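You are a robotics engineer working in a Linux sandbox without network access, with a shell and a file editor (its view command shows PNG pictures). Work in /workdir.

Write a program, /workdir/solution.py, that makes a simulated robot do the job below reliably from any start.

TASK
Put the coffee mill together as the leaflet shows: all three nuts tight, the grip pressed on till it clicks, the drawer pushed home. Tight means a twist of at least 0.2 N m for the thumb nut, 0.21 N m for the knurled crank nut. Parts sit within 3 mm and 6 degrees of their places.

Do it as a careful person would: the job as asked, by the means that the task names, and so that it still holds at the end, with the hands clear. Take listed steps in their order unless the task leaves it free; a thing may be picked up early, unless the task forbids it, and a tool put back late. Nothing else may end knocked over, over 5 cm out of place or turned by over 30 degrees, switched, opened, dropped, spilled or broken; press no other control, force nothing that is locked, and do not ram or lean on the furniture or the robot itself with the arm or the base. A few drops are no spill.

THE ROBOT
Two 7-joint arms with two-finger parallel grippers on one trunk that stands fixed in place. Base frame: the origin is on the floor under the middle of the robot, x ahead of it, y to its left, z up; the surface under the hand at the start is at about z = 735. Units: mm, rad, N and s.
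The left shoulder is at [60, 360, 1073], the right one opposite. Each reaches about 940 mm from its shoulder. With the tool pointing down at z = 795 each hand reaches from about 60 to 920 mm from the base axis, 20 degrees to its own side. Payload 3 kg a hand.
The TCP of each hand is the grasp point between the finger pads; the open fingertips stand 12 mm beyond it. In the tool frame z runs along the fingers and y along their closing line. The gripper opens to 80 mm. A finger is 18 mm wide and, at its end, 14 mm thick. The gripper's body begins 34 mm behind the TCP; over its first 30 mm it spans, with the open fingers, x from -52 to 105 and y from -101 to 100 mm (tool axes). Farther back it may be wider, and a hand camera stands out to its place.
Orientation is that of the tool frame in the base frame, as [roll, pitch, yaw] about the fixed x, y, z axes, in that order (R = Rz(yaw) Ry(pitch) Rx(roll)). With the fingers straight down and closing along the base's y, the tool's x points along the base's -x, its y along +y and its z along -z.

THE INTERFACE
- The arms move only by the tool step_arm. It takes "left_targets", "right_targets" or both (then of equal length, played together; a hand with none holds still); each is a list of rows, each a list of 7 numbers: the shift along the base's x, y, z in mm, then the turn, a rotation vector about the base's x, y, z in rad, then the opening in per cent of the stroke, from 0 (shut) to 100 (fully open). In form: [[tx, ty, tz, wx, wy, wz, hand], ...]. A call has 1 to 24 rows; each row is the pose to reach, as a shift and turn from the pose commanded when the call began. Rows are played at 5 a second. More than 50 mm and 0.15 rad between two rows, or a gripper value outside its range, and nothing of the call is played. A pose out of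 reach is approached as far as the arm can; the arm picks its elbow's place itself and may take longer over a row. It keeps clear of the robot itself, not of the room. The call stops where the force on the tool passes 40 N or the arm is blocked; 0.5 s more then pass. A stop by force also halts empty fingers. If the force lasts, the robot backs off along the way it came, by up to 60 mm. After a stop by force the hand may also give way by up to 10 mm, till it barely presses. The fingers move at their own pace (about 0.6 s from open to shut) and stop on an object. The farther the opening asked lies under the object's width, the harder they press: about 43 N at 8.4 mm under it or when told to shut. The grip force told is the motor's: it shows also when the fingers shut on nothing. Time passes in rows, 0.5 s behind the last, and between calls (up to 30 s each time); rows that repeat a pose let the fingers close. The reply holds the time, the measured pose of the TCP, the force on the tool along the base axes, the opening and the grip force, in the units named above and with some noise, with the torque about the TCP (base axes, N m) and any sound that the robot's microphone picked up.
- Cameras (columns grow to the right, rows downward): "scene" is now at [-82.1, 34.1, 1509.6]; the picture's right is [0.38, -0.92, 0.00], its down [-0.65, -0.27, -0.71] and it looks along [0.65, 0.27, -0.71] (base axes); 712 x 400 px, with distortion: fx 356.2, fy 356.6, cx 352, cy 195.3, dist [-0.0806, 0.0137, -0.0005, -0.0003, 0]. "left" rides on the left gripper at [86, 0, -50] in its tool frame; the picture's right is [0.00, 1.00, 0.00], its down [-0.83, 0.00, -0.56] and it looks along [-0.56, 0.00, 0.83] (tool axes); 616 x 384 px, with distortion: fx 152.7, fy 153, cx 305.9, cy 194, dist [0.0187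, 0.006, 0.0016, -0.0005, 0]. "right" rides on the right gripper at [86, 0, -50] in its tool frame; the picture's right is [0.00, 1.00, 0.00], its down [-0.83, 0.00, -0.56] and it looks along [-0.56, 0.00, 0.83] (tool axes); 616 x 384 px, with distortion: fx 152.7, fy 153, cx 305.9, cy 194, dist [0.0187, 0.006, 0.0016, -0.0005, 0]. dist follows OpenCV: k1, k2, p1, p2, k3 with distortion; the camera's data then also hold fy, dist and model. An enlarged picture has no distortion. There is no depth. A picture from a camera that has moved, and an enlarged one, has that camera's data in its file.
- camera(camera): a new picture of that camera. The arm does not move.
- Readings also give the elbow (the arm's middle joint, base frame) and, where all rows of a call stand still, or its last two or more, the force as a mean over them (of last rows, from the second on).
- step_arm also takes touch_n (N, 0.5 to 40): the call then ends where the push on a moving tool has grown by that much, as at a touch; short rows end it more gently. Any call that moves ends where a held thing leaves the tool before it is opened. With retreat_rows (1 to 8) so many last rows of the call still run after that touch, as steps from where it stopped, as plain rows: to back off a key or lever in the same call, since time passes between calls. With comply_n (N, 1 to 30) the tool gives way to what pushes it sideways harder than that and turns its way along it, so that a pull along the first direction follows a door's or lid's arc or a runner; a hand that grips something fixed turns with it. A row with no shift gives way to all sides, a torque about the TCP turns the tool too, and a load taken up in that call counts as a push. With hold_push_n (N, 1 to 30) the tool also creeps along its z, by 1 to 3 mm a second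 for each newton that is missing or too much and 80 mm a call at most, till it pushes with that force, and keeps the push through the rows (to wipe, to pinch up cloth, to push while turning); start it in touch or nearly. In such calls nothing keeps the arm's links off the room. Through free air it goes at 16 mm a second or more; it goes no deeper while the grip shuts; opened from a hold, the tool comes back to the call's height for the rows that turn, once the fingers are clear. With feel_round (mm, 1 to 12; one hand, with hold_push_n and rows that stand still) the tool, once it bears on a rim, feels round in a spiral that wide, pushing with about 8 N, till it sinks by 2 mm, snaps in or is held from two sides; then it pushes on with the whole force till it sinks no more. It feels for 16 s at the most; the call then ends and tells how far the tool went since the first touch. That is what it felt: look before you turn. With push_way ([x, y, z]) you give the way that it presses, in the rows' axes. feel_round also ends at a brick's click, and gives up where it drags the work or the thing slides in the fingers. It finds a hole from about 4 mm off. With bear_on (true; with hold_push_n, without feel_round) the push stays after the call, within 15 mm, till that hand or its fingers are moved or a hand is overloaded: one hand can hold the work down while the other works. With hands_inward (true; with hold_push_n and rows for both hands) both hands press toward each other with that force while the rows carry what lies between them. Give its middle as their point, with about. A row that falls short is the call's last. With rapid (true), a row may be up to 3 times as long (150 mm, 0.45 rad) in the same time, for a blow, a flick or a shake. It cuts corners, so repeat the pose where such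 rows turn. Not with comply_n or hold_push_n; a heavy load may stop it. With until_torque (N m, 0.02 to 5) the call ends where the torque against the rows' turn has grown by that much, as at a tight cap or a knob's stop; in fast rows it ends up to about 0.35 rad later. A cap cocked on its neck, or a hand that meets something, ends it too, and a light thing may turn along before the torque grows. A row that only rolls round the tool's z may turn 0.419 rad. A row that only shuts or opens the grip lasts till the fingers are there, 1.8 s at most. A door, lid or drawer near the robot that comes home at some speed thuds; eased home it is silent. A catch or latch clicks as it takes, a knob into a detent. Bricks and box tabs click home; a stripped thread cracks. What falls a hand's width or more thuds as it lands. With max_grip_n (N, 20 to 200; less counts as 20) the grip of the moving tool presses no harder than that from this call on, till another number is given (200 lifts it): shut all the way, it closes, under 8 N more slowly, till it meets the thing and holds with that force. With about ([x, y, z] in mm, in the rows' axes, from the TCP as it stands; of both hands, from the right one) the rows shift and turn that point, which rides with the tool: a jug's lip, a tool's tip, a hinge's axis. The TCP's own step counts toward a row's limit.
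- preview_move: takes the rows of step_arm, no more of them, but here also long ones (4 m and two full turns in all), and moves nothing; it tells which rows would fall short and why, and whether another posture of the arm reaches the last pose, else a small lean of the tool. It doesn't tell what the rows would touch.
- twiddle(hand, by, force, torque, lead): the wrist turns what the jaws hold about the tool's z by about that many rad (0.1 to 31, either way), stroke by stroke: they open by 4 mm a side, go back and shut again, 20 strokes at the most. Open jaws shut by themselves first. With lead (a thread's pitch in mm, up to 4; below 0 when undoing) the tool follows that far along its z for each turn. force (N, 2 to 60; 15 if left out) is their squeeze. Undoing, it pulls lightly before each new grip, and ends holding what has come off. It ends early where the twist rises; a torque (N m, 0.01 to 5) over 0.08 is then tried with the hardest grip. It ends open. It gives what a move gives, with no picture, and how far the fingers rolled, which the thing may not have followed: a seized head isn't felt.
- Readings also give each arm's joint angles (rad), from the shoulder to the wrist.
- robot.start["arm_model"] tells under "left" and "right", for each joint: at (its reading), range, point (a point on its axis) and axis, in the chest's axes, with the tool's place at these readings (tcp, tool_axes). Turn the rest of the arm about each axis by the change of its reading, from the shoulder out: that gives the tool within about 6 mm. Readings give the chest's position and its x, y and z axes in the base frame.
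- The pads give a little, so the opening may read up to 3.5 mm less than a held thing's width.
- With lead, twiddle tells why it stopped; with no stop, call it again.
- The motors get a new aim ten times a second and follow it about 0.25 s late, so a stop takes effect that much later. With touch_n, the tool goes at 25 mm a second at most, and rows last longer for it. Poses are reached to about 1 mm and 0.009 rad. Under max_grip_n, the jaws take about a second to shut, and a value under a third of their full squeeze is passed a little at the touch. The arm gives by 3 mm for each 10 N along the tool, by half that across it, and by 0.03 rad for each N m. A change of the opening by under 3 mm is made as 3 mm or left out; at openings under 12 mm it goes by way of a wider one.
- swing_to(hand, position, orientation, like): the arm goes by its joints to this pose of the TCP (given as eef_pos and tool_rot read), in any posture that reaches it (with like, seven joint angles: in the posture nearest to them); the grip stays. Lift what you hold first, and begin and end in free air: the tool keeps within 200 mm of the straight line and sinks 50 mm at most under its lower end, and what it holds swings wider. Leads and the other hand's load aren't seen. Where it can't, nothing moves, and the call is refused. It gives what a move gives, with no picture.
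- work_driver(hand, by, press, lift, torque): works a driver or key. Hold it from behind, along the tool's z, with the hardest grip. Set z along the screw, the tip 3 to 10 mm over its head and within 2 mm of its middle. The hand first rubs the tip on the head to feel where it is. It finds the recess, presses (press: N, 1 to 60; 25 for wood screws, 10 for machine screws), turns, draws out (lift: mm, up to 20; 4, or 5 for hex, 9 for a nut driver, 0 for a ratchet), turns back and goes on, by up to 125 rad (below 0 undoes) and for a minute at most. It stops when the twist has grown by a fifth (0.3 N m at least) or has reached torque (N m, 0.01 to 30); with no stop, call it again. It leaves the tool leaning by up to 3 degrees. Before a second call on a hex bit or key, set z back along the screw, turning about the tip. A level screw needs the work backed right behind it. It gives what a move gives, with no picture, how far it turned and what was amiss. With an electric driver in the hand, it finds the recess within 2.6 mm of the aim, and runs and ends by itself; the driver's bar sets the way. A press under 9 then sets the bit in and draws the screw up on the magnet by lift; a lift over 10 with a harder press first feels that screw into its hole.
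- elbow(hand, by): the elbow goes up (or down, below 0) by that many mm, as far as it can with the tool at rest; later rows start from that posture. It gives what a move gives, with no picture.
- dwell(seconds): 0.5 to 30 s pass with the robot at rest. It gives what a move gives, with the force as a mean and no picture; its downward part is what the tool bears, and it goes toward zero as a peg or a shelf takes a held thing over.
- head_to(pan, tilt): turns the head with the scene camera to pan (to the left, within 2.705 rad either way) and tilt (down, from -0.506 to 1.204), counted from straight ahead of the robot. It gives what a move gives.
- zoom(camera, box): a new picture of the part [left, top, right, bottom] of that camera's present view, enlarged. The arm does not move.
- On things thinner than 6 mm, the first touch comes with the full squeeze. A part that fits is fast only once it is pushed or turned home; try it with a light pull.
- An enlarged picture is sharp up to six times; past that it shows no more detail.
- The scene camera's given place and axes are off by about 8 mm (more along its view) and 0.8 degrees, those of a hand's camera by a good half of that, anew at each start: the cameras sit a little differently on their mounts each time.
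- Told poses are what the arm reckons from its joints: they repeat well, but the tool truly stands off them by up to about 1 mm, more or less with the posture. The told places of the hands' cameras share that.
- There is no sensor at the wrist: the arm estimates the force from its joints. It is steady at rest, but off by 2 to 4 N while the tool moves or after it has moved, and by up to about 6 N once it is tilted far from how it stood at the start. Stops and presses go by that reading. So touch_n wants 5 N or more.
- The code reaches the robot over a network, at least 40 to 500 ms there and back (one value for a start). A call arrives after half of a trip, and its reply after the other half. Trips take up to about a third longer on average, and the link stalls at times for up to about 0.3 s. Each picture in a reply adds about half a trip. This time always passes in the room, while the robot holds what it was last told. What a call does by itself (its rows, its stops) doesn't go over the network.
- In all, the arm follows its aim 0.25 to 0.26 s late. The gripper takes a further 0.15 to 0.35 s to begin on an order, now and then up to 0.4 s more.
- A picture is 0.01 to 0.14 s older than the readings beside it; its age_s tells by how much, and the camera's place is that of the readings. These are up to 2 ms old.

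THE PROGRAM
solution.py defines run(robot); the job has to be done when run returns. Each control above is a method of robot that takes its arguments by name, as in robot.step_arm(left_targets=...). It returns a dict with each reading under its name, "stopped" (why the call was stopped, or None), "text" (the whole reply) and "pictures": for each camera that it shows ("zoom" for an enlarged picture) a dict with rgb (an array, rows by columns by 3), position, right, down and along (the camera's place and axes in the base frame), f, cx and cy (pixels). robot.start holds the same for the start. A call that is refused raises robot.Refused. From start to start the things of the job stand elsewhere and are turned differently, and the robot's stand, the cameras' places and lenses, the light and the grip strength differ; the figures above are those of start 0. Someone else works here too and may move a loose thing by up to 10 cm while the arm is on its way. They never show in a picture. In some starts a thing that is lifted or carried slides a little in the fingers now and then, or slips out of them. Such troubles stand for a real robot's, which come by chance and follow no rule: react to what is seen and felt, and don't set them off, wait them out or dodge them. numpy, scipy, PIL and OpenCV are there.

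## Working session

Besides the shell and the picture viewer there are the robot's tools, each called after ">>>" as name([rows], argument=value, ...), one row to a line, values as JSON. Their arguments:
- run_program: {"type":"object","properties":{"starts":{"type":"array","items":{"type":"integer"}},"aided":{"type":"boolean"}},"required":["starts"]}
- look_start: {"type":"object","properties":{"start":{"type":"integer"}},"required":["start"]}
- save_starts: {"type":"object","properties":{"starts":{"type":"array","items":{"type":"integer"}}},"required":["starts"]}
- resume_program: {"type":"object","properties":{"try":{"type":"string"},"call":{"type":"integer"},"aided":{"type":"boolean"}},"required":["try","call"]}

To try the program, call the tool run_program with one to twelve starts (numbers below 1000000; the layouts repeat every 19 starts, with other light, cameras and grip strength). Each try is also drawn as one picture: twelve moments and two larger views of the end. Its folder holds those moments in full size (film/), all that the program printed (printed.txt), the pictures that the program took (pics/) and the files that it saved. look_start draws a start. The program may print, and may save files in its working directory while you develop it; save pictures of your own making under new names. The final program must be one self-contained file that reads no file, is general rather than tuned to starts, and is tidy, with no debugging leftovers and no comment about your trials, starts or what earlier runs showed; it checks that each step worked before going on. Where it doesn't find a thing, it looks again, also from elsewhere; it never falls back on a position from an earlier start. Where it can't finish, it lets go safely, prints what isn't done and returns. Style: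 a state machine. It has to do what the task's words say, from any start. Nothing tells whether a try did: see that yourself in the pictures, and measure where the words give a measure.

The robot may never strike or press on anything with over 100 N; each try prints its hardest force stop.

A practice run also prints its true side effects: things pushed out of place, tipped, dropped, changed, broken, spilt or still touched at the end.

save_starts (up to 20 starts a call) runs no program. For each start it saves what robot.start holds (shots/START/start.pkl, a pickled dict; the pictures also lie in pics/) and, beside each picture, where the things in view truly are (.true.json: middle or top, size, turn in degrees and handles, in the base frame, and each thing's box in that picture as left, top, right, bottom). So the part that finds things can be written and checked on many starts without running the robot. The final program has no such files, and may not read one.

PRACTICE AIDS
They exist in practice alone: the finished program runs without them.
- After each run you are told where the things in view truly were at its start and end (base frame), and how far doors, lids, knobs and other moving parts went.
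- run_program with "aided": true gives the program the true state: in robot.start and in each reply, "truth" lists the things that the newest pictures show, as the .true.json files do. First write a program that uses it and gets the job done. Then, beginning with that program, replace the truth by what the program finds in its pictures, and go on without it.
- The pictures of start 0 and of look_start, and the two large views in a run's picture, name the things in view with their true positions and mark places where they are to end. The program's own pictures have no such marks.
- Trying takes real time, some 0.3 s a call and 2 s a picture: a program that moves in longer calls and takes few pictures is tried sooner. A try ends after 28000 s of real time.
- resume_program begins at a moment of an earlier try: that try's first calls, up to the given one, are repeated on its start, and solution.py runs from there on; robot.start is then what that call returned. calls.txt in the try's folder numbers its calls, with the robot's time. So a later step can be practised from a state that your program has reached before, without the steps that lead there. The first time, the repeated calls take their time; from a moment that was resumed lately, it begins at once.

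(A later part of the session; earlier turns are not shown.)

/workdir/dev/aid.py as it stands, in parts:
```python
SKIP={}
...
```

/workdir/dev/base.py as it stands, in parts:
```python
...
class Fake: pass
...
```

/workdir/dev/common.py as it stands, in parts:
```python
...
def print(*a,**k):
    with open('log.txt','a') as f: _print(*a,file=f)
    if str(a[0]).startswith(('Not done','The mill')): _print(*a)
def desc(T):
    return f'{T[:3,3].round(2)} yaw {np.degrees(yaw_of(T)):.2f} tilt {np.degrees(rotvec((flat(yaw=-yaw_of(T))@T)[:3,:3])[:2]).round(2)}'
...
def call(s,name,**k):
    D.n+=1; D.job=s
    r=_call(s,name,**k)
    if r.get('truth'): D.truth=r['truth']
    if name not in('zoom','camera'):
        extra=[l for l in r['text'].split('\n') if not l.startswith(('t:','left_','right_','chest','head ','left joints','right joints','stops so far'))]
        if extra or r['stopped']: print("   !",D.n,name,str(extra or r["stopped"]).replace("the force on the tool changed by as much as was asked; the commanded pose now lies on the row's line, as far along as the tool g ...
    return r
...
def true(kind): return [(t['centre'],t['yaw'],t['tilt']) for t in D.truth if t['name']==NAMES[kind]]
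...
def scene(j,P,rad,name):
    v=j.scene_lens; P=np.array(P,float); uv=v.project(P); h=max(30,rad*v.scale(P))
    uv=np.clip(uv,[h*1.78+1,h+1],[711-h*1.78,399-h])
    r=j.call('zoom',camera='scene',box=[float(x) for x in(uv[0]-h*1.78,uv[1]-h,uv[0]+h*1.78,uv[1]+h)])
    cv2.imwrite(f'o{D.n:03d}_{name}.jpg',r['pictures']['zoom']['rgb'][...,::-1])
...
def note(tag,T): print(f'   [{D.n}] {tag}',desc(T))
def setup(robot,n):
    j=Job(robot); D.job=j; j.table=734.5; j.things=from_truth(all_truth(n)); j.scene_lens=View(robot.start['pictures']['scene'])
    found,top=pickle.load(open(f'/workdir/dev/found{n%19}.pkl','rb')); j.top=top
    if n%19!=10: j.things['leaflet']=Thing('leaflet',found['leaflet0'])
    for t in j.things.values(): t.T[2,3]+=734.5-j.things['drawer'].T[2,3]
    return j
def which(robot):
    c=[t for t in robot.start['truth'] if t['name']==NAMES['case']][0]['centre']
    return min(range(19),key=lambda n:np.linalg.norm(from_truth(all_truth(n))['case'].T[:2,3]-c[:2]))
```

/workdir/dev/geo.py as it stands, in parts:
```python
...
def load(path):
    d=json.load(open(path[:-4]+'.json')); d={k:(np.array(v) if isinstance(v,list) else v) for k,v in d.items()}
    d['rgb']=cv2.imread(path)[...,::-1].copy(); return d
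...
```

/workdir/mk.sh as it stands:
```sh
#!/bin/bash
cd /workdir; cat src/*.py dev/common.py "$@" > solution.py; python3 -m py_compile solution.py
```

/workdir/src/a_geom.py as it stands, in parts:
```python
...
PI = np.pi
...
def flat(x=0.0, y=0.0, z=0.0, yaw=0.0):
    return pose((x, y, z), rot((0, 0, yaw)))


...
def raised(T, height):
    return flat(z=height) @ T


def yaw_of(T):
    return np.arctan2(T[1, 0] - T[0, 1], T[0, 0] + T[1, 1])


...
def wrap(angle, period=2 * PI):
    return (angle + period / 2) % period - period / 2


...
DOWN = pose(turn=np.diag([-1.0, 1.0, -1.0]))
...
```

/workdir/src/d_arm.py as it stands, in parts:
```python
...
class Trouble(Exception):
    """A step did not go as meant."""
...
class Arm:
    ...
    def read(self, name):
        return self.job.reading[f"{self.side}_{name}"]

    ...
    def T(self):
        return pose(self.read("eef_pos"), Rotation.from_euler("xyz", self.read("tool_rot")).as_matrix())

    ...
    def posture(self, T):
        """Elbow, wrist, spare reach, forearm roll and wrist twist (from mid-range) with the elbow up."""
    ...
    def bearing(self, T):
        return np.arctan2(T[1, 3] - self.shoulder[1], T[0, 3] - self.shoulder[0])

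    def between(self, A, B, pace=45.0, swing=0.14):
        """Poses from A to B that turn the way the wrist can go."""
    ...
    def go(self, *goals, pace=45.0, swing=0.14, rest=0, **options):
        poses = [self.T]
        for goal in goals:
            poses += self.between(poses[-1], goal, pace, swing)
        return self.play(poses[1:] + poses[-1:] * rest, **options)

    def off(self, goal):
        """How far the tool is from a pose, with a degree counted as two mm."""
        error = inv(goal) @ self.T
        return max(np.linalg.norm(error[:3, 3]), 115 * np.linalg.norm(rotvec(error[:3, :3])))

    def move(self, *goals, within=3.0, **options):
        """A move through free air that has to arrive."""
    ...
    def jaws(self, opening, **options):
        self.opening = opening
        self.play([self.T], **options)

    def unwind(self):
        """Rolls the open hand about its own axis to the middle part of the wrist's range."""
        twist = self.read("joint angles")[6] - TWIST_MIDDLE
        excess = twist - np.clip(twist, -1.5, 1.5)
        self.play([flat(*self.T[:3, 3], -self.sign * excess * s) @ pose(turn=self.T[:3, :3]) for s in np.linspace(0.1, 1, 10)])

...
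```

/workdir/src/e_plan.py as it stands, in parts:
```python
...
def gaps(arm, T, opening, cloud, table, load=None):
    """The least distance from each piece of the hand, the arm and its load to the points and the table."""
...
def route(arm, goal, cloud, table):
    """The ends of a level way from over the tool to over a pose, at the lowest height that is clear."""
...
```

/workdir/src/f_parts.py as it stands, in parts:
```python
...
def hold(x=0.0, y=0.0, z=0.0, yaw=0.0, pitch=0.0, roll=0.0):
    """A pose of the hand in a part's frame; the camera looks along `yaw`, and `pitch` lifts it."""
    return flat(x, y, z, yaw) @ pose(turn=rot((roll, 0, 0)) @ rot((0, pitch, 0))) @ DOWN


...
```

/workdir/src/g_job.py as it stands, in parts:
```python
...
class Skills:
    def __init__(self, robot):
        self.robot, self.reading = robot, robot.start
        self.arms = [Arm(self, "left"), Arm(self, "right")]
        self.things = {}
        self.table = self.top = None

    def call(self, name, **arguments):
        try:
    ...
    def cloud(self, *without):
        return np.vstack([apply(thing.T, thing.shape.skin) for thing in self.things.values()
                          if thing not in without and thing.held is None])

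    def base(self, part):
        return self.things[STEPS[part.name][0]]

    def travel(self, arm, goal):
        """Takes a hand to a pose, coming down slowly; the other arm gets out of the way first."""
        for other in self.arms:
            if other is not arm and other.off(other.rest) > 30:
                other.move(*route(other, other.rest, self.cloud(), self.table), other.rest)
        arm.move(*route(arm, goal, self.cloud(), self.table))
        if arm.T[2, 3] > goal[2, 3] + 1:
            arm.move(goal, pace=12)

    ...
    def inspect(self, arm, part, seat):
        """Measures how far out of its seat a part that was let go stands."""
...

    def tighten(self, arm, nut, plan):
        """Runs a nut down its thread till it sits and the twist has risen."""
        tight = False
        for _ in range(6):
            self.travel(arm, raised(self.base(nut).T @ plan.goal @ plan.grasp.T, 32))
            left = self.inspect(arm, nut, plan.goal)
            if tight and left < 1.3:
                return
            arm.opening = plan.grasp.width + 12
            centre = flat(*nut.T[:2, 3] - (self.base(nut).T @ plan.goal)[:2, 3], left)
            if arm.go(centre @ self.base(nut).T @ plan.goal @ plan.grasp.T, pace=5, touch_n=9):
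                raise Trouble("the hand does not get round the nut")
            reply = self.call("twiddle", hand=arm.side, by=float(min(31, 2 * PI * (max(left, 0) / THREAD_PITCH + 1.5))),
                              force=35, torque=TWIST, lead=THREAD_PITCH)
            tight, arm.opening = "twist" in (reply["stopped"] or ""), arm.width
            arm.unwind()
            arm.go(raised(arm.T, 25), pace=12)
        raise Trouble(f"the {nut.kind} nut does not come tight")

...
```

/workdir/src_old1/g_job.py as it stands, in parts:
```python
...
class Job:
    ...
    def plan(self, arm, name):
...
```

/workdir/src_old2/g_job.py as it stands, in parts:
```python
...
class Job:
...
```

View /tmp/m.png

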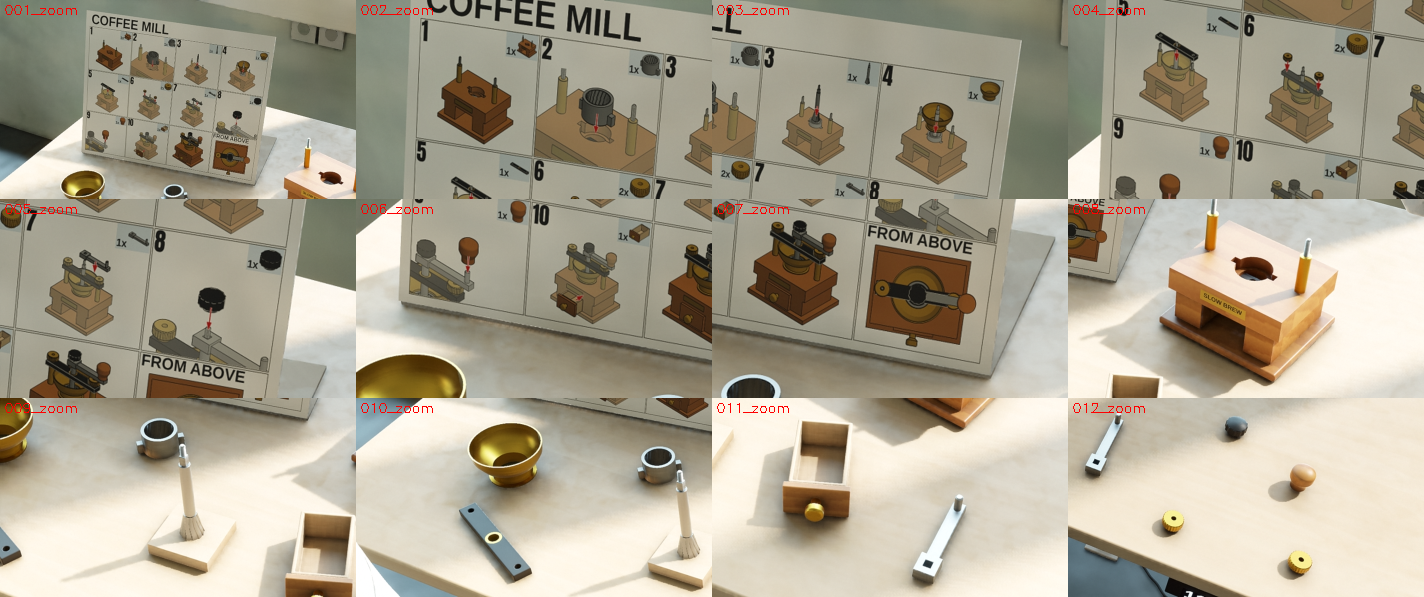

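```bash
cd /workdir && for s in 12 4; do echo "=== $s"; awk '/PLAN crank/{exit} {print}' runs/026_start$s/log.txt | grep -v "   \[[0-9]*\] fit \|TOUCH\|   Q \|seen\|on_fetch\|on_fit" | awk '/down/{l=$0; n++; next} {if(l){print l, "(" n " pecks)"; l=""; n=0}; print}' | cut -c1-200 | tail -n +4 | head -75; done
```

```text
=== 12
>>> PLAN ring 4.3 left True [ 0.  0. 21.] yaw -45.00 tilt [0. 0.]
   ! 20 step_arm ['heard: thud', 'stopped in row 8 (left hand): the held thing left the tool; the commanded pose is now the measured one']
fit: the left arm did not arrive (stopped in row 8 (left hand): the held thing left the tool; the commanded pose is now the measured one)
>>> on_recover ring t 22.1 w 19.6
>>> on_search ring t 24.6 w 30.1
   SEARCH ring [{'name': 'ring burr', 'centre': [501.0, 417.0, 748.0], 'size': [56.0, 41.0, 27.0], 'yaw': 13.0, 'tilt': 0, 'foot_top_z': [735.0, 762.0]}]
>>> on_recover ring t 24.6 w 30.1
>>> PLAN ring 4.5 left True [ 0.  0. 21.] yaw -45.00 tilt [0. 0.]
   [42] down 0 [0.16 0.01 6.11] yaw 0.18 tilt [-0.33 -0.14] (1 pecks)
>>> on_check ring t 52.2 w 51.1
   [47] inspect ring 0.96 [-0.38 -0.27  0.21] yaw -0.49 tilt [ 0.05 -0.08]
   TRUE [([642.0, 372.0, 814.0], -39.0, 0)] case [([642.0, 372.0, 808.0], -39.0, 0)] crank [([503.0, 116.0, 748.0], 149.0, 0)]
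>>> PLAN spindle 0.0 left True [ 0.  0. 90.] yaw 75.00 tilt [0. 0.]
   [63] down 0 [ 0.26  0.14 -0.39] yaw -0.18 tilt [-0.2  -0.19] (1 pecks)
>>> on_check spindle t 79.4 w 20.3
   [68] inspect spindle 0.91 [ 0.5  -0.01  0.17] yaw -0.49 tilt [0.15 0.09]
   TRUE [([641.0, 372.0, 852.0], -129.0, 0)] case [([642.0, 372.0, 808.0], -39.0, 0)] crank [([503.0, 116.0, 748.0], 149.0, 0)]
>>> PLAN hopper 4.2 left True [ 0.  42.6 44.5] yaw -5.17 tilt [-20.88  27.43]
   [86] down 0 [-0.11 -0.47  0.66] yaw 0.06 tilt [-0.05  0.17] (1 pecks)
>>> on_check hopper t 119.8 w 12.6
   [91] inspect hopper 0.99 [ 0.16 -0.61  0.29] yaw 0.37 tilt [-0.05 -0.13]
   TRUE [([642.0, 371.0, 837.0], 5.0, 0)] case [([642.0, 372.0, 808.0], -39.0, 0)] crank [([503.0, 116.0, 748.0], 149.0, 0)]
>>> PLAN bridge 3.6 left True [ 0.  0. 15.] yaw 180.00 tilt [0. 0.]
   [114] down 4 [0.86 0.12 8.38] yaw 0.02 tilt [-0.16 -0.06] (5 pecks)
>>> on_check bridge t 157.4 w 30.4
   [119] inspect bridge 0.99 [ 0.73 -0.35  0.11] yaw -0.12 tilt [ 0.2  -0.29]
   TRUE [([642.0, 372.0, 866.0], 140.0, 0)] case [([642.0, 372.0, 808.0], -39.0, 0)] crank [([503.0, 116.0, 748.0], 149.0, 0)]
>>> PLAN thumb1 1.7 left True [ 0.  0. 16.] yaw -105.00 tilt [0. 0.]
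   [135] down 0 [0.6  0.19 6.06] yaw 0.16 tilt [-0.13  0.05] (1 pecks)
>>> on_fasten thumb1 t 181.8 w 34.3
   [142] inspect thumb1 0.79 [ 0.46 -0.33  5.46] yaw -0.01 tilt [-0.17 -0.08]
   ! 144 twiddle ['fingers rolled: 19.373', 'strokes: 7']
   [150] inspect thumb1 0.78 [0.18 0.01 2.78] yaw -0.03 tilt [-0.22  0.07]
   ! 152 twiddle ['fingers rolled: 18.082', 'strokes: 8', 'stopped: the twist at the wrist rose to the torque asked for']
   [158] inspect thumb1 0.80 [ 0.32 -0.22 -0.41] yaw -0.26 tilt [-0.22 -0.1 ]
>>> on_check thumb1 t 349.4 w 40.2
   [160] inspect thumb1 0.79 [ 0.27 -0.29 -0.35] yaw -0.25 tilt [-0.15 -0.14]
   TRUE [([595.0, 410.0, 878.0], 80.0, 0), ([483.0, -81.0, 742.0], 148.0, 0)] case [([641.0, 372.0, 808.0], -39.0, 0)] crank [([503.0, 116.0, 748.0], 149.0, 0)]
>>> PLAN thumb2 1.7 left True [ 0.  0. 16.] yaw 120.00 tilt [0. 0.]
   [176] down 0 [ 0.15 -0.19  5.72] yaw -0.13 tilt [-0.03  0.06] (1 pecks)
>>> on_fasten thumb2 t 375.9 w 35.0
   [183] inspect thumb2 0.77 [-0.02  0.02  5.41] yaw -0.12 tilt [0.12 0.11]
   ! 185 twiddle ['fingers rolled: 18.326', 'strokes: 7']
   [190] inspect thumb2 0.82 [-0.16 -0.37  2.66] yaw 0.20 tilt [0.01 0.05]
   ! 192 twiddle ['fingers rolled: 18.326', 'strokes: 7']
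   [197] inspect thumb2 0.79 [0.13 0.12 0.07] yaw 0.11 tilt [-0.15  0.05]
   ! 199 twiddle ['fingers rolled: 1.484', 'strokes: 3', 'stopped: the twist at the wrist rose to the torque asked for']
   [205] inspect thumb2 0.76 [ 0.03  0.12 -0.52] yaw 0.11 tilt [0.02 0.07]
   TORQUE 0 -0.9 0.21 [80.0, 157.0] [([641.0, 371.0, 808.0], -39.0, 0)] (149.0, 0)
   TORQUE 1 -2.2 0.30 [80.0, 157.0] [([641.0, 371.0, 808.0], -39.0, 0)] (149.0, 0)
>>> on_check thumb2 t 564.3 w 39.9
   [215] inspect thumb2 0.76 [ 0.06  0.   -0.41] yaw 0.30 tilt [0.   0.09]
   TRUE [([595.0, 409.0, 878.0], 80.0, 0), ([688.0, 333.0, 878.0], 157.0, 0)] case [([641.0, 371.0, 808.0], -39.0, 0)] crank [([503.0, 116.0, 748.0], 149.0, 0)]
=== 4
>>> PLAN ring 4.7 left True [ 0.  0. 21.] yaw 30.00 tilt [0. 0.]
   [29] down 1 [-0.38 -0.09  5.37] yaw -0.31 tilt [ 0.29 -0.19] (2 pecks)
>>> on_check ring t 45.4 w 49.5
   [34] inspect ring 0.97 [0.59 0.06 0.13] yaw -0.47 tilt [-0.    0.13]
   TRUE [([670.0, 387.0, 814.0], -154.0, 0)] case [([671.0, 388.0, 808.0], 26.0, 0)] crank [([709.0, 45.0, 748.0], 163.0, 0)]
>>> PLAN spindle 0.0 left True [ 0.  0. 90.] yaw 105.00 tilt [0. 0.]
   [50] down 0 [ 0.55 -0.34 -0.26] yaw -0.05 tilt [-0.17 -0.21] (1 pecks)
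>>> on_check spindle t 75.8 w 20.1
   [55] inspect spindle 0.84 [ 0.56  0.03 -0.39] yaw -0.51 tilt [-0.09 -0.  ]
   TRUE [([670.0, 388.0, 852.0], -155.0, 0)] case [([671.0, 388.0, 808.0], 26.0, 0)] crank [([709.0, 45.0, 748.0], 163.0, 0)]
>>> PLAN hopper 4.0 left True [21.3  36.89 44.5 ] yaw 155.17 tilt [20.88 27.43]
   [72] down 0 [ 0.16 -0.2   0.98] yaw -0.21 tilt [-0.12  0.21] (1 pecks)
>>> on_check hopper t 119.1 w 12.3
   [77] inspect hopper 0.99 [ 0.41 -0.57  0.8 ] yaw -0.64 tilt [0.02 0.1 ]
   TRUE [([670.0, 389.0, 837.0], -165.0, 0)] case [([671.0, 388.0, 808.0], 26.0, 0)] crank [([709.0, 45.0, 748.0], 163.0, 0)]
>>> PLAN bridge 3.7 left True [ 0.  0. 15.] yaw 0.00 tilt [0. 0.]
   [159] down 0 [-0.49 -1.58 12.75] yaw 0.30 tilt [-0.42 -0.19] (30 pecks)
>>> on_check bridge t 233.7 w 30.6
   [164] inspect bridge 0.98 [-0.72 -0.77  0.01] yaw -0.55 tilt [0.53 0.14]
   TRUE [([673.0, 388.0, 866.0], 27.0, 0)] case [([672.0, 387.0, 808.0], 26.0, 0)] crank [([709.0, 45.0, 748.0], 163.0, 0)]
>>> PLAN thumb1 1.7 left True [ 0.  0. 16.] yaw -165.00 tilt [0. 0.]
   [180] down 0 [-0.14 -0.06  5.27] yaw 0.08 tilt [-0.08  0.14] (1 pecks)
>>> on_fasten thumb1 t 260.3 w 35.1
   [187] inspect thumb1 0.76 [-0.12  0.14  5.76] yaw 0.31 tilt [-0.24  0.04]
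   ! 189 twiddle ['fingers rolled: 19.373', 'strokes: 7']
   [195] inspect thumb1 0.83 [-0.09  0.08  3.  ] yaw 0.13 tilt [-0.16 -0.09]
   ! 197 twiddle ['fingers rolled: 18.535', 'strokes: 8', 'stopped: the twist at the wrist rose to the torque asked for']
   [203] inspect thumb1 0.85 [-0.16 -0.04 -0.61] yaw 0.41 tilt [-0.11 -0.12]
>>> on_check thumb1 t 424.9 w 40.2
   [205] inspect thumb1 0.85 [-0.26 -0.03 -0.59] yaw 0.46 tilt [-0.08 -0.18]
   TRUE [([616.0, 361.0, 878.0], 135.0, 0), ([495.0, -91.0, 742.0], -87.0, 0)] case [([670.0, 388.0, 808.0], 26.0, 0)] crank [([709.0, 45.0, 748.0], 163.0, 0)]
>>> PLAN thumb2 1.7 left True [ 0.  0. 16.] yaw 0.00 tilt [0. 0.]
   [235] down 7 [-1.37 -0.02  6.57] yaw -0.06 tilt [0.04 0.04] (8 pecks)
>>> on_fasten thumb2 t 474.6 w 34.2
   [242] inspect thumb2 0.78 [-0.02 -0.55  5.94] yaw -0.12 tilt [ 0.27 -0.12]
   ! 244 twiddle ['fingers rolled: 18.85', 'strokes: 7']
   [250] inspect thumb2 0.78 [ 0.01 -0.58  2.97] yaw -0.02 tilt [ 0.21 -0.04]
   ! 252 twiddle ['fingers rolled: 18.85', 'strokes: 7']
   [258] inspect thumb2 0.79 [-0.08 -0.39 -0.05] yaw 0.10 tilt [ 0.3  -0.12]
   ! 260 twiddle ['fingers rolled: 0.035', 'strokes: 2', 'stopped: the twist at the wrist rose to the torque asked for']
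   [265] inspect thumb2 0.86 [-0.36 -0.37  0.01] yaw 0.04 tilt [0.31 0.01]
   TORQUE 0 -1.2 0.03 [135.0, -43.0] [([671.0, 387.0, 808.0], 26.0, 0)] (163.0, 0)
   TORQUE 1 -2.6 0.18 [135.0, -43.0] [([671.0, 387.0, 808.0], 26.0, 0)] (163.0, 0)
   TORQUE 2 -4.4 -0.04 [135.0, -43.0] [([671.0, 387.0, 808.0], 26.0, 0)] (163.0, 0)
   TORQUE 3 -5.6 -0.09 [135.0, -43.0] [([671.0, 387.0, 808.0], 26.0, 0)] (163.0, 0)
   TORQUE 4 -6.9 0.27 [135.0, -43.0] [([671.0, 387.0, 808.0], 26.0, 0)] (163.0, 0)
   TORQUE 5 -8.3 0.36 [135.0, -43.0] [([671.0, 387.0, 808.0], 26.0, 0)] (163.0, 0)
>>> on_check thumb2 t 674.3 w 40.2
   [283] inspect thumb2 0.87 [-0.34 -0.4   0.31] yaw -0.24 tilt [0.23 0.02]
   TRUE [([617.0, 361.0, 878.0], 135.0, 0), ([725.0, 413.0, 878.0], -43.0, 0)] case [([671.0, 387.0, 808.0], 26.0, 0)] crank [([709.0, 45.0, 748.0], 163.0, 0)]
```

```bash
cd /workdir && cat > /tmp/a.py <<'E'
exec(open('/workdir/dev/base.py').read())
for n in range(19):
    r=Fake(); r.start=pickle.load(open(f'/workdir/shots/{n}/start.pkl','rb')); j=setup(r,n)
    c=j.things['case'].T; o=j.arms[n!=17]
    d=c[:2,3]-o.shoulder[:2]
    print(n,c[:2,3],f'yaw {np.degrees(yaw_of(c)):.0f} dist {np.linalg.norm(d):.0f} bearing {np.degrees(np.arctan2(d[1],d[0])):.0f}','leaflet',j.things['leaflet'].T[:2,3] if 'leaflet' in j.things else None,'drawer',j.things['drawer'].T[:2,3],'grip',j.things['grip'].T[:2,3],'block',j.things['block'].T[:2,3], o.shoulder)
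E
python3 /tmp/a.py
cat > dev/e16.py <<'E'
def run(robot):
    n=which(robot); j=setup(robot,n); o=j.arms[n!=17]; m=j.arms[n==17]
    for a in j.arms: a.move(*route(a,a.rest,j.cloud(),j.table),a.rest)
    C=flat(*j.things['case'].T[:2,3],j.table+156.5)
    m.move(raised(C,140)@hold())
    b=o.bearing(C)
    for th in (82,75,65):
        for g in range(-90,91,15):
            G=C@flat(yaw=b+o.sign*-np.radians(g))@hold(-92,0,10,0,-np.radians(th))
            P=raised(G@flat(z=-100),60)
            rows=o.rows(o.between(o.T,P,120,.3)+[G],o.T)
            r=j.call('preview_move',**{o.side+'_targets':rows})
            print('PV',th,g,len(rows),r['text'][:330].replace('\n',' | '),{k:v for k,v in r.items() if k not in('text','truth','pictures')} if g==0 and th==82 else '')
E
./mk.sh dev/e16.py
```

```text
0 [547. 468.] yaw 179 dist 961 bearing 60 leaflet [733.15 726.57] drawer [699.45 414.3 ] grip [571. 121.] block [636. 631.] [  60.  -360.1 1072.9]
1 [788. 288.] yaw -103 dist 975 bearing 42 leaflet [755.75 662.42] drawer [531.41 321.81] grip [594. -65.] block [551. 479.] [  60.  -359.9 1073. ]
2 [626. 311.] yaw -163 dist 878 bearing 50 leaflet [732.88 679.74] drawer [437.64 407.26] grip [458.  85.] block [654. 555.] [  60.1 -359.9 1072.9]
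3 [768. 334.] yaw -124 dist 992 bearing 44 leaflet [786.26 686.19] drawer [745.64 165.95] grip [463.  44.] block [577. 527.] [  59.8 -360.1 1073.1]
4 [671. 388.] yaw 26 dist 966 bearing 51 leaflet [870.23 552.01] drawer [757.74 206.36] grip [451. 302.] block [631. 594.] [  60.  -360.2 1072.9]
5 [685. 387.] yaw -92 dist 974 bearing 50 leaflet [835.47 580.85] drawer [517.72 352.03] grip [608.  12.] block [595. 522.] [  60.  -360.1 1073. ]
6 [614. 419.] yaw -174 dist 956 bearing 55 leaflet [804.84 671.2 ] drawer [646.47 252.62] grip [633.  51.] block [522. 588.] [  60.2 -360.1 1072.9]
7 [626. 369.] yaw 5 dist 923 bearing 52 leaflet [748.59 716.84] drawer [768.68 117.6 ] grip [553.  45.] block [675. 582.] [  59.9 -360.  1073. ]
8 [483. 439.] yaw 2 dist 904 bearing 62 leaflet [835.28 638.79] drawer [730.35 287.11] grip [530. -54.] block [554. 575.] [  59.8 -360.1 1072.9]
9 [587. 388.] yaw 32 dist 915 bearing 55 leaflet [871.15 591.83] drawer [658.91 189.37] grip [ 665. -105.] block [662. 551.] [  60. -360. 1073.]
10 [698. 341.] yaw -167 dist 948 bearing 48 leaflet None drawer [762.59 165.27] grip [610. 222.] block [761. 544.] [  60.1 -359.8 1072.9]
11 [524. 401.] yaw 176 dist 891 bearing 59 leaflet [843.08 559.04] drawer [ 743.95 -121.64] grip [696. 340.] block [581. 528.] [  59.7 -360.  1072.9]
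12 [642. 372.] yaw -39 dist 935 bearing 52 leaflet [810.54 545.4 ] drawer [751.09 140.63] grip [593.  86.] block [565. 532.] [  59.9 -359.9 1072.9]
13 [618. 496.] yaw -87 dist 1022 bearing 57 leaflet [724.63 830.04] drawer [583.43 148.37] grip [426. 455.] block [595. 732.] [  60.  -360.  1073.1]
14 [615. 409.] yaw -2 dist 948 bearing 54 leaflet [836.56 636.52] drawer [492.5  -50.04] grip [640. 240.] block [637. 546.] [  60.  -360.  1073.2]
15 [668. 395.] yaw -177 dist 969 bearing 51 leaflet [787.07 525.35] drawer [488.49 117.38] grip [660. -82.] block [578. 525.] [  60.1 -359.9 1073.1]
16 [675. 484.] yaw -88 dist 1045 bearing 54 leaflet [688.01 793.7 ] drawer [582.38 196.51] grip [583. -28.] block [613. 642.] [  59.8 -360.2 1073.1]
17 [ 666. -118.] yaw -16 dist 772 bearing -38 leaflet [ 862.13 -278.36] drawer [ 823.27 -561.87] grip [ 565. -648.] block [ 715. -340.] [  59.9  360.  1073.1]
18 [756. 196.] yaw -25 dist 891 bearing 39 leaflet [812.09 654.76] drawer [492.31 303.64] grip [518. -95.] block [549. 479.] [  60.1 -360.  1073.1]
```

>>> run_program(starts=[1,17,2], aided=true)

```text
start 1: the program ran to its end; ended at 16 s after 42 calls; force stops 0; side effects: none; picture: runs/027_start1/film.png
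truly, at the start (base frame, mm): coffee mill case middle [788.0, 288.0, 808.0], turned -103.0 degrees; ring burr middle [669.0, 590.0, 748.0], turned -47.0 degrees; burr spindle middle [551.0, 479.0, 804.0], turned -87.0 degrees; brass mill hopper middle [588.0, 759.0, 757.0], turned -167.0 degrees; bearing bridge middle [473.0, 698.0, 740.0], turned 64.0 degrees; mill crank middle [544.0, 190.0, 748.0], turned 0.0 degrees; wooden mill drawer middle [561.0, 332.0, 754.0], turned -71.0 degrees; thumb nut middle [460.0, 69.0, 742.0], turned -16.0 degrees; thumb nut middle [469.0, -88.0, 742.0], turned 136.0 degrees; knurled crank nut middle [652.0, 36.0, 745.0], turned 165.0 degrees; crank grip middle [594.0, -65.0, 752.0], turned -109.0 degrees; table up button middle [395.0, -60.0, 692.0], slid to -0.0 (shut 0.0, open 2.0); table down button middle [395.0, -103.0, 692.0], slid to -0.0 (shut 0.0, open 2.0)
truly, at the end (base frame, mm): coffee mill case middle [788.0, 288.0, 808.0], turned -103.0 degrees; ring burr middle [669.0, 590.0, 748.0], turned -47.0 degrees; burr spindle middle [551.0, 479.0, 804.0], turned -87.0 degrees; brass mill hopper middle [588.0, 759.0, 757.0], turned -167.0 degrees; bearing bridge middle [473.0, 698.0, 740.0], turned 64.0 degrees; mill crank middle [544.0, 190.0, 748.0], turned 0.0 degrees; wooden mill drawer middle [561.0, 332.0, 754.0], turned -71.0 degrees; thumb nut middle [460.0, 69.0, 742.0], turned -16.0 degrees; thumb nut middle [469.0, -88.0, 742.0], turned 136.0 degrees; knurled crank nut middle [652.0, 36.0, 745.0], turned 165.0 degrees; crank grip middle [594.0, -65.0, 752.0], turned -109.0 degrees; sit-stand table top middle [746.0, 345.0, 688.0], slid to -0.0 (shut 0.0, open 400.0); spindle block middle [551.0, 479.0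, 742.0], turned -87.0 degrees; coffee mill leaflet middle [848.0, 680.0, 868.0], turned -81.0 degrees
truly, parts that move: table up button slides from 0 (shut) to 2 (open) mm: -0 at the start, -0 to -0 on the way, -0 at the end; table down button slides from 0 (shut) to 2 (open) mm: -0 at the start, -0 to -0 on the way, -0 at the end; sit-stand table top slides from 0 (shut) to 400 (open) mm: -0 at the start, -0 to -0 on the way, -0 at the end

start 17: the program ran to its end; ended at 13 s after 42 calls; force stops 0; side effects: none; picture: runs/027_start17/film.png
truly, at the start (base frame, mm): coffee mill case middle [666.0, -118.0, 808.0], turned -16.0 degrees; ring burr middle [514.0, -172.0, 748.0], turned -110.0 degrees; burr spindle middle [715.0, -340.0, 804.0], turned -55.0 degrees; brass mill hopper middle [570.0, -474.0, 757.0], turned -72.0 degrees; bearing bridge middle [538.0, 18.0, 740.0], turned -179.0 degrees; mill crank middle [742.0, -488.0, 748.0], turned -94.0 degrees; wooden mill drawer middle [820.0, -593.0, 754.0], turned 174.0 degrees; thumb nut middle [611.0, -782.0, 742.0], turned -98.0 degrees; thumb nut middle [613.0, -385.0, 742.0], turned -44.0 degrees; knurled crank nut middle [491.0, -612.0, 745.0], turned 81.0 degrees; crank grip middle [565.0, -648.0, 752.0], turned -158.0 degrees
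truly, at the end (base frame, mm): coffee mill case middle [666.0, -118.0, 808.0], turned -16.0 degrees; ring burr middle [514.0, -172.0, 748.0], turned -110.0 degrees; burr spindle middle [715.0, -340.0, 804.0], turned -55.0 degrees; brass mill hopper middle [570.0, -474.0, 757.0], turned -72.0 degrees; bearing bridge middle [538.0, 18.0, 740.0], turned -179.0 degrees; mill crank middle [742.0, -488.0, 748.0], turned -94.0 degrees; wooden mill drawer middle [820.0, -593.0, 754.0], turned 174.0 degrees; thumb nut middle [611.0, -782.0, 742.0], turned -98.0 degrees; thumb nut middle [613.0, -385.0, 742.0], turned -44.0 degrees; knurled crank nut middle [491.0, -612.0, 745.0], turned 81.0 degrees; crank grip middle [565.0, -648.0, 752.0], turned -158.0 degrees; spindle block middle [715.0, -340.0, 742.0], turned -55.0 degrees; coffee mill leaflet middle [954.0, -279.0, 868.0], turned -94.0 degrees

start 2: the program ran to its end; ended at 14 s after 42 calls; force stops 0; side effects: none; picture: runs/027_start2/film.png
truly, at the start (base frame, mm): coffee mill case middle [626.0, 311.0, 808.0], turned -163.0 degrees; ring burr middle [459.0, 700.0, 748.0], turned 71.0 degrees; burr spindle middle [654.0, 555.0, 804.0], turned -89.0 degrees; brass mill hopper middle [611.0, 743.0, 757.0], turned 163.0 degrees; bearing bridge middle [479.0, 548.0, 740.0], turned 78.0 degrees; mill crank middle [637.0, -55.0, 748.0], turned -12.0 degrees; wooden mill drawer middle [436.0, 376.0, 754.0], turned 177.0 degrees; thumb nut middle [584.0, 64.0, 742.0], turned 51.0 degrees; thumb nut middle [718.0, 156.0, 742.0], turned -121.0 degrees; knurled crank nut middle [396.0, 183.0, 745.0], turned 21.0 degrees; crank grip middle [458.0, 85.0, 752.0], turned -107.0 degrees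; table up button middle [345.0, -10.0, 692.0], slid to -0.0 (shut 0.0, open 2.0); table down button middle [345.0, -53.0, 692.0], slid to -0.0 (shut 0.0, open 2.0); spindle block middle [654.0, 555.0, 742.0], turned -89.0 degrees
truly, at the end (base frame, mm): coffee mill case middle [626.0, 311.0, 808.0], turned -163.0 degrees; ring burr middle [459.0, 700.0, 748.0], turned 71.0 degrees; burr spindle middle [654.0, 555.0, 804.0], turned -89.0 degrees; brass mill hopper middle [611.0, 743.0, 757.0], turned 163.0 degrees; bearing bridge middle [479.0, 548.0, 740.0], turned 78.0 degrees; mill crank middle [637.0, -55.0, 748.0], turned -12.0 degrees; wooden mill drawer middle [436.0, 376.0, 754.0], turned 177.0 degrees; thumb nut middle [584.0, 64.0, 742.0], turned 51.0 degrees; thumb nut middle [718.0, 156.0, 742.0], turned -121.0 degrees; knurled crank nut middle [396.0, 183.0, 745.0], turned 21.0 degrees; crank grip middle [458.0, 85.0, 752.0], turned -107.0 degrees; sit-stand table top middle [696.0, 395.0, 688.0], slid to -0.0 (shut 0.0, open 400.0); spindle block middle [654.0, 555.0, 742.0], turned -89.0 degrees
truly, parts that move: table up button slides from 0 (shut) to 2 (open) mm: -0 at the start, -0 to -0 on the way, -0 at the end; table down button slides from 0 (shut) to 2 (open) mm: -0 at the start, -0 to -0 on the way, -0 at the end; sit-stand table top slides from 0 (shut) to 400 (open) mm: -0 at the start, -0 to -0 on the way, -0 at the end
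```

```bash
cd /workdir && grep PV runs/027_start1/log.txt | cut -c1-420 | sed -n '1p;5,9p;18,22p'; for s in 1 2 17; do echo "== $s"; grep PV runs/027_start$s/log.txt | cut -c1-90; done | sed 's/  */ /g' | awk '{printf "%s\n", $0}' | cut -c1-80 | head -130
```

```text
PV 82 -90 11 right hand would fall short: row 9, 10, 11 (row 9: the arm is stretched; short by 101.0 mm and 0.14 rad; no clear posture reaches the last pose from here) 
PV 82 -30 10 every row is in reach 
PV 82 -15 9 right hand would fall short: row 9 (row 9: joint 2, 5 at its end (1 is at the shoulder); short by 73.0 mm and 0.017 rad; another posture of the arm reaches the last pose) 
PV 82 0 9 right hand would fall short: row 8, 9 (row 8: joint 2, 5 at its end (1 is at the shoulder); short by 76.0 mm and 0.157 rad; another posture of the arm reaches the last pose) {'stopped': None, 'right hand would fall short': 'row 8, 9 (row 8: joint 2, 5 at its end (1 is at the shoulder); short by 76.0 mm and 0.157 rad; another posture of the arm reaches the last pose)'}
PV 82 15 10 every row is in reach 
PV 82 30 10 every row is in reach 
PV 75 -30 10 every row is in reach 
PV 75 -15 9 every row is in reach 
PV 75 0 9 right hand would fall short: row 9 (row 9: joint 1, 2, 5 at its end (1 is at the shoulder); short by 99.0 mm and 0.017 rad; another posture of the arm reaches the last pose) 
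PV 75 15 9 every row is in reach 
PV 75 30 10 every row is in reach 
== 1
PV 82 -90 11 right hand would fall short: row 9, 10, 11 (row 9: the arm is stret
PV 82 -75 11 right hand would fall short: row 9, 10, 11 (row 9: the arm is stret
PV 82 -60 10 right hand would fall short: row 9, 10 (row 9: the arm is stretched
PV 82 -45 10 right hand would fall short: row 10 (row 10: joint 2 at its end (1 
PV 82 -30 10 every row is in reach 
PV 82 -15 9 right hand would fall short: row 9 (row 9: joint 2, 5 at its end (1 
PV 82 0 9 right hand would fall short: row 8, 9 (row 8: joint 2, 5 at its end (1
PV 82 15 10 every row is in reach 
PV 82 30 10 every row is in reach 
PV 82 45 11 right hand would fall short: row 11 (row 11: joint 5 at its end (1 i
PV 82 60 12 right hand would fall short: row 11, 12 (row 11: the arm is stretche
PV 82 75 13 right hand would fall short: row 11, 12, 13 (row 11: the arm is stre
PV 82 90 14 right hand would fall short: row 11, 12, 13, 14 (row 11: joint 1 at 
PV 75 -90 11 right hand would fall short: row 9, 10, 11 (row 9: the arm is stret
PV 75 -75 11 right hand would fall short: row 9, 10, 11 (row 9: the arm is stret
PV 75 -60 10 right hand would fall short: row 9, 10 (row 9: the arm is stretched
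PV 75 -45 10 right hand would fall short: row 10 (row 10: the arm is stretched; 
PV 75 -30 10 every row is in reach 
PV 75 -15 9 every row is in reach 
PV 75 0 9 right hand would fall short: row 9 (row 9: joint 1, 2, 5 at its end (1
PV 75 15 9 every row is in reach 
PV 75 30 10 every row is in reach 
PV 75 45 11 right hand would fall short: row 11 (row 11: the arm is stretched; s
PV 75 60 12 right hand would fall short: row 11, 12 (row 11: the arm is stretche
PV 75 75 13 right hand would fall short: row 11, 12, 13 (row 11: the arm is stre
PV 75 90 14 right hand would fall short: row 11, 12, 13, 14 (row 11: the arm is 
PV 65 -90 11 right hand would fall short: row 9, 10, 11 (row 9: the arm is stret
PV 65 -75 11 right hand would fall short: row 9, 10, 11 (row 9: the arm is stret
PV 65 -60 10 right hand would fall short: row 9, 10 (row 9: the arm is stretched
PV 65 -45 10 right hand would fall short: row 10 (row 10: the arm is stretched; 
PV 65 -30 10 every row is in reach 
PV 65 -15 9 every row is in reach 
PV 65 0 9 every row is in reach 
PV 65 15 9 every row is in reach 
PV 65 30 9 every row is in reach 
PV 65 45 10 right hand would fall short: row 10 (row 10: the arm is stretched; s
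PV 65 60 11 right hand would fall short: row 10, 11 (row 10: the arm is stretche
PV 65 75 12 right hand would fall short: row 10, 11, 12 (row 10: the arm is stre
PV 65 90 13 right hand would fall short: row 10, 11, 12, 13 (row 10: the arm is 
== 2
PV 82 -90 11 right hand would fall short: row 9, 10, 11 (row 9: the arm is stret
PV 82 -75 10 right hand would fall short: row 8, 9, 10 (row 8: the arm would mee
PV 82 -60 10 right hand would fall short: row 8, 9, 10 (row 8: the arm would mee
PV 82 -45 10 right hand would fall short: row 8, 9, 10 (row 8: joint 1, 7 at its
PV 82 -30 9 right hand would fall short: row 3, 4, 5, 6, 7, 8, 9 (row 3: joint 2
PV 82 -15 9 right hand would fall short: row 4, 5, 6, 7, 8, 9 (row 4: joint 2, 4
PV 82 0 9 right hand would fall short: row 8, 9 (row 8: the arm would meet the r
PV 82 15 10 every row is in reach 
PV 82 30 11 every row is in reach 
PV 82 45 12 every row is in reach 
PV 82 60 13 every row is in reach 
PV 82 75 14 right hand would fall short: row 13, 14 (row 13: the arm is stretche
PV 82 90 14 right hand would fall short: row 12, 13, 14 (row 12: the arm is stre
PV 75 -90 11 right hand would fall short: row 8, 9, 10, 11 (row 8: the arm would
PV 75 -75 10 right hand would fall short: row 9, 10 (row 9: the arm is stretched
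PV 75 -60 10 right hand would fall short: row 8, 9, 10 (row 8: the arm would mee
PV 75 -45 10 right hand would fall short: row 7 (row 7: joint 7 at its end (1 is
PV 75 -30 9 right hand would fall short: row 8, 9 (row 8: joint 1 at its end (1 
PV 75 -15 9 right hand would fall short: row 9 (row 9: joint 1, 5 at its end (1 
PV 75 0 9 right hand would fall short: row 8, 9 (row 8: joint 5 at its end (1 is
PV 75 15 10 every row is in reach 
PV 75 30 11 every row is in reach 
PV 75 45 11 every row is in reach 
PV 75 60 12 every row is in reach 
PV 75 75 13 right hand would fall short: row 12, 13 (row 12: the arm is stretche
PV 75 90 14 right hand would fall short: row 12, 13, 14 (row 12: the arm is stre
PV 65 -90 11 right hand would fall short: row 9, 10, 11 (row 9: the arm is stret
PV 65 -75 10 right hand would fall short: row 9, 10 (row 9: the arm would meet t
PV 65 -60 10 every row is in reach 
PV 65 -45 10 every row is in reach 
PV 65 -30 9 every row is in reach 
PV 65 -15 9 every row is in reach 
PV 65 0 9 every row is in reach 
PV 65 15 9 every row is in reach 
PV 65 30 10 every row is in reach 
PV 65 45 11 every row is in reach 
PV 65 60 12 every row is in reach 
PV 65 75 13 right hand would fall short: row 12, 13 (row 12: the arm is stretche
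PV 65 90 13 right hand would fall short: row 11, 12, 13 (row 11: the arm is stre
== 17
PV 82 -90 10 left hand would fall short: row 9, 10 (row 9: the arm is stretched;
PV 82 -75 9 every row is in reach 
PV 82 -60 9 every row is in reach 
PV 82 -45 8 left hand would fall short: row 3, 4, 5, 6, 7, 8 (row 3: joint 2, 4 
PV 82 -30 8 left hand would fall short: row 3, 4, 5, 6, 7, 8 (row 3: joint 2, 4 
PV 82 -15 8 left hand would fall short: row 3, 4, 5, 6, 7, 8 (row 3: joint 2, 4 
PV 82 0 8 left hand would fall short: row 4, 5, 7, 8 (row 4: joint 2, 4 at its e
PV 82 15 9 every row is in reach 
PV 82 30 10 every row is in reach 
PV 82 45 11 every row is in reach 
PV 82 60 12 every row is in reach 
PV 82 75 13 every row is in reach 
PV 82 90 14 left hand would fall short: row 13, 14 (row 13: joint 1 at its end (
PV 75 -90 10 left hand would fall short: row 9, 10 (row 9: the arm is stretched;
PV 75 -75 9 every row is in reach 
PV 75 -60 9 every row is in reach 
PV 75 -45 8 left hand would fall short: row 7, 8 (row 7: joint 1, 7 at its end (
PV 75 -30 8 left hand would fall short: row 4, 5, 6, 7, 8 (row 4: the arm would 
PV 75 -15 8 left hand would fall short: row 4, 7, 8 (row 4: joint 2, 4 at its en
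PV 75 0 8 left hand would fall short: row 7, 8 (row 7: joint 5 at its end (1 is 
PV 75 15 9 every row is in reach 
PV 75 30 10 every row is in reach 
PV 75 45 11 every row is in reach 
PV 75 60 12 every row is in reach 
PV 75 75 12 every row is in reach 
PV 75 90 13 left hand would fall short: row 12, 13 (row 12: joint 1 at its end (
PV 65 -90 10 left hand would fall short: row 9, 10 (row 9: the arm is stretched;
PV 65 -75 9 every row is in reach 
PV 65 -60 9 every row is in reach 
PV 65 -45 8 every row is in reach 
PV 65 -30 8 every row is in reach 
PV 65 -15 8 every row is in reach 
PV 65 0 7 every row is in reach 
PV 65 15 8 every row is in reach 
PV 65 30 9 every row is in reach 
PV 65 45 10 every row is in reach 
PV 65 60 11 every row is in reach 
PV 65 75 12 every row is in reach 
PV 65 90 13 left hand would fall short: row 12, 13 (row 12: joint 1 at its end (
```

```bash
cd /workdir && python3 - <<'E'
import re
s=open('src/g_job.py').read()
s=s.replace('''            if other is not arm and other.off(other.rest) > 30:''','''            if other not in (arm, self.helper) and other.off(other.rest) > 30:''')
s=s.replace('''        self.table = self.top = None
''','''        self.table = self.top = None
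        self.helper = None
''')
s=s.replace('''    def tighten(self, arm, nut, plan):''','''    def stop_crank(self, arm):
        """Sets a hand's fingertips at the crank's end, so that the spindle cannot turn along with its nut."""
        crank = self.things["crank"]
        hub, toward = flat(*crank.T[:3, 3]), yaw_of(crank.T) + PI
        yaws = [arm.bearing(hub) - arm.sign * aside for aside in (0.45, 0.35, 0.55, 0.25, 0.7, 0.9, 1.1, -0.45)]
        ways = [(yaw, 0) for yaw in yaws if abs(wrap(yaw - toward)) > 0.33]
        ways += [(toward, 34)] * (abs(wrap(toward - yaws[0])) < 0.5)
        for lean, (yaw, arm.opening) in product((1.42, 1.35), ways):
            goal = hub @ flat(yaw=yaw) @ hold(-92, 0, 10, 0, -lean)
            before = raised(goal @ flat(z=-70), 70)
            poses = arm.between(arm.T, before, 120, 0.3) + [goal]
            if min(gaps(arm, T, 34, self.cloud(crank), self.table).min() for T in poses) < 3:
                continue
            if "short" not in self.call("preview_move", **{f"{arm.side}_targets": arm.rows(poses, arm.T)})["text"]:
                note(f"stop {lean} {wrap(yaw - arm.bearing(hub)):.2f} {arm.opening}", goal)
                self.helper = arm
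                arm.move(before, pace=30, swing=0.1)
                arm.move(goal @ flat(z=-25), pace=12)
                arm.move(goal, pace=5, touch_n=15)
                return
        raise Trouble("the free hand does not reach the crank")

    def dismiss(self):
        arm, self.helper = self.helper, None
        arm.move(arm.T @ flat(z=-25), pace=8)
        arm.move(raised(arm.T @ flat(z=-45), 70), arm.rest, pace=30, swing=0.1)

    def tighten(self, arm, nut, plan):''')
open('src/g_job.py','w').write(s)
E
cat > dev/e16.py <<'E'
def look(j,a):
    j.call('zoom',camera=a.side,box=[100,60,516,320])
def state(j,a,tag,kind):
    look(j,a); n=[t for t in true(kind) if t[0][2]>800][-1]; sp=true('spindle')[0]; c=true('case')[0]; cr=true('crank')
    print('   ST',tag,'nut',[t for t in true(kind) if t[0][2]>800],'spindle',sp[1],'rel',(n[1]-(sp[1] if kind=='knurled' else c[1]))%360,'case',c,'crank',cr)
def twid(j,a,G,tq,by=18):
    a.opening=41; a.go(G,pace=5,touch_n=9)
    j.call('twiddle',hand=a.side,by=by,force=35,torque=tq,lead=1.0 if by>2 else 0.01); a.opening=a.width; stop=j.reading['stopped']
    a.unwind(); a.go(raised(a.T,25),pace=12); j.travel(a,raised(G,32)); return stop
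_tighten=Job.tighten
def tighten(j,a,nut,plan):
    G=j.base(nut).T@plan.goal@plan.grasp.T; o=j.arms[a.side=='left']; n=which(j.robot)
    if nut.name=='thumb1': return _tighten(j,a,nut,plan)
    j.travel(a,raised(G,32))
    if nut.kind=='thumb':
        for k in range(4):
            if twid(j,a,raised(G,max(0,j.inspect(a,nut,plan.goal))),0.08): break
        state(j,a,'first',nut.kind)
        for tq in (.12,.16,.2,.25,.3,.3,.35,.4,.5)+((.6,.8,1.0,1.3) if n==2 else ()):
            twid(j,a,G,tq,2); state(j,a,f'tq {tq}',nut.kind)
        return
    if n in (12,2,16):
        twid(j,a,raised(G,5),0.08); state(j,a,'free',nut.kind)
        for k,P in enumerate((10,)*8+(20,20,30,30,30)):
            h=max(0,j.inspect(a,nut,plan.goal)); S=raised(G,h); tw=a.posture(S)[4]*a.sign
            S=S@flat(yaw=-(1.5-tw) if a.sign>0 else -(1.5-tw))
            a.opening=41; a.move(raised(S,25)); a.go(S,pace=5,touch_n=9); a.jaws(0)
            j.call('step_arm',hold_push_n=P,**{a.side+'_targets':[[0,0,0,0,0,0,0]]*8}); F=a.force; M0=a.read('wrist_torque')[2]
            j.call('step_arm',hold_push_n=P,**{a.side+'_targets':[[0,0,0,0,0,-.14*i,0] for i in range(1,21)]})
            print('   PRESS',P,F,a.force,f"{a.read('wrist_torque')[2]-M0:.2f}",a.read('joint angles')[6],desc(inv(G)@a.T))
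            a.jaws(41); a.go(raised(a.T,25),pace=12); j.travel(a,raised(G,32)); state(j,a,f'press {P}',nut.kind)
        j.things['crank'].T=flat(*j.things['crank'].T[:3,3],np.radians(true('crank')[0][1]))
    j.travel(a,raised(G,90)); j.stop_crank(o); print('   Q',o.read('joint angles'),o.read('elbow'),o.force); j.call('camera',camera='scene'); scene(j,G[:3,3],200,'stop')
    j.travel(a,raised(G,32))
    for k in range(5):
        stop=twid(j,a,raised(G,max(0,j.inspect(a,nut,plan.goal))),0.08); state(j,a,'held',nut.kind); print('   O',desc(o.T@DOWN),o.force)
        if stop: break
    for tq in (.12,.16,.2,.25,.3,.3,.35,.4,.5)+((.6,.8,1.0,1.3) if n==1 else ()):
        twid(j,a,G,tq,2); state(j,a,f'tq {tq}',nut.kind)
    scene(j,G[:3,3],200,'stop'); j.dismiss()
    j.things['crank'].T=flat(*j.things['crank'].T[:3,3],np.radians(true('crank')[0][1]))
Job.tighten=tighten
SKIP['all']=('hopper',)
Job.SETBACKS=3
E
./mk.sh dev/aid.py dev/e16.py
```

```text
(no output)
```

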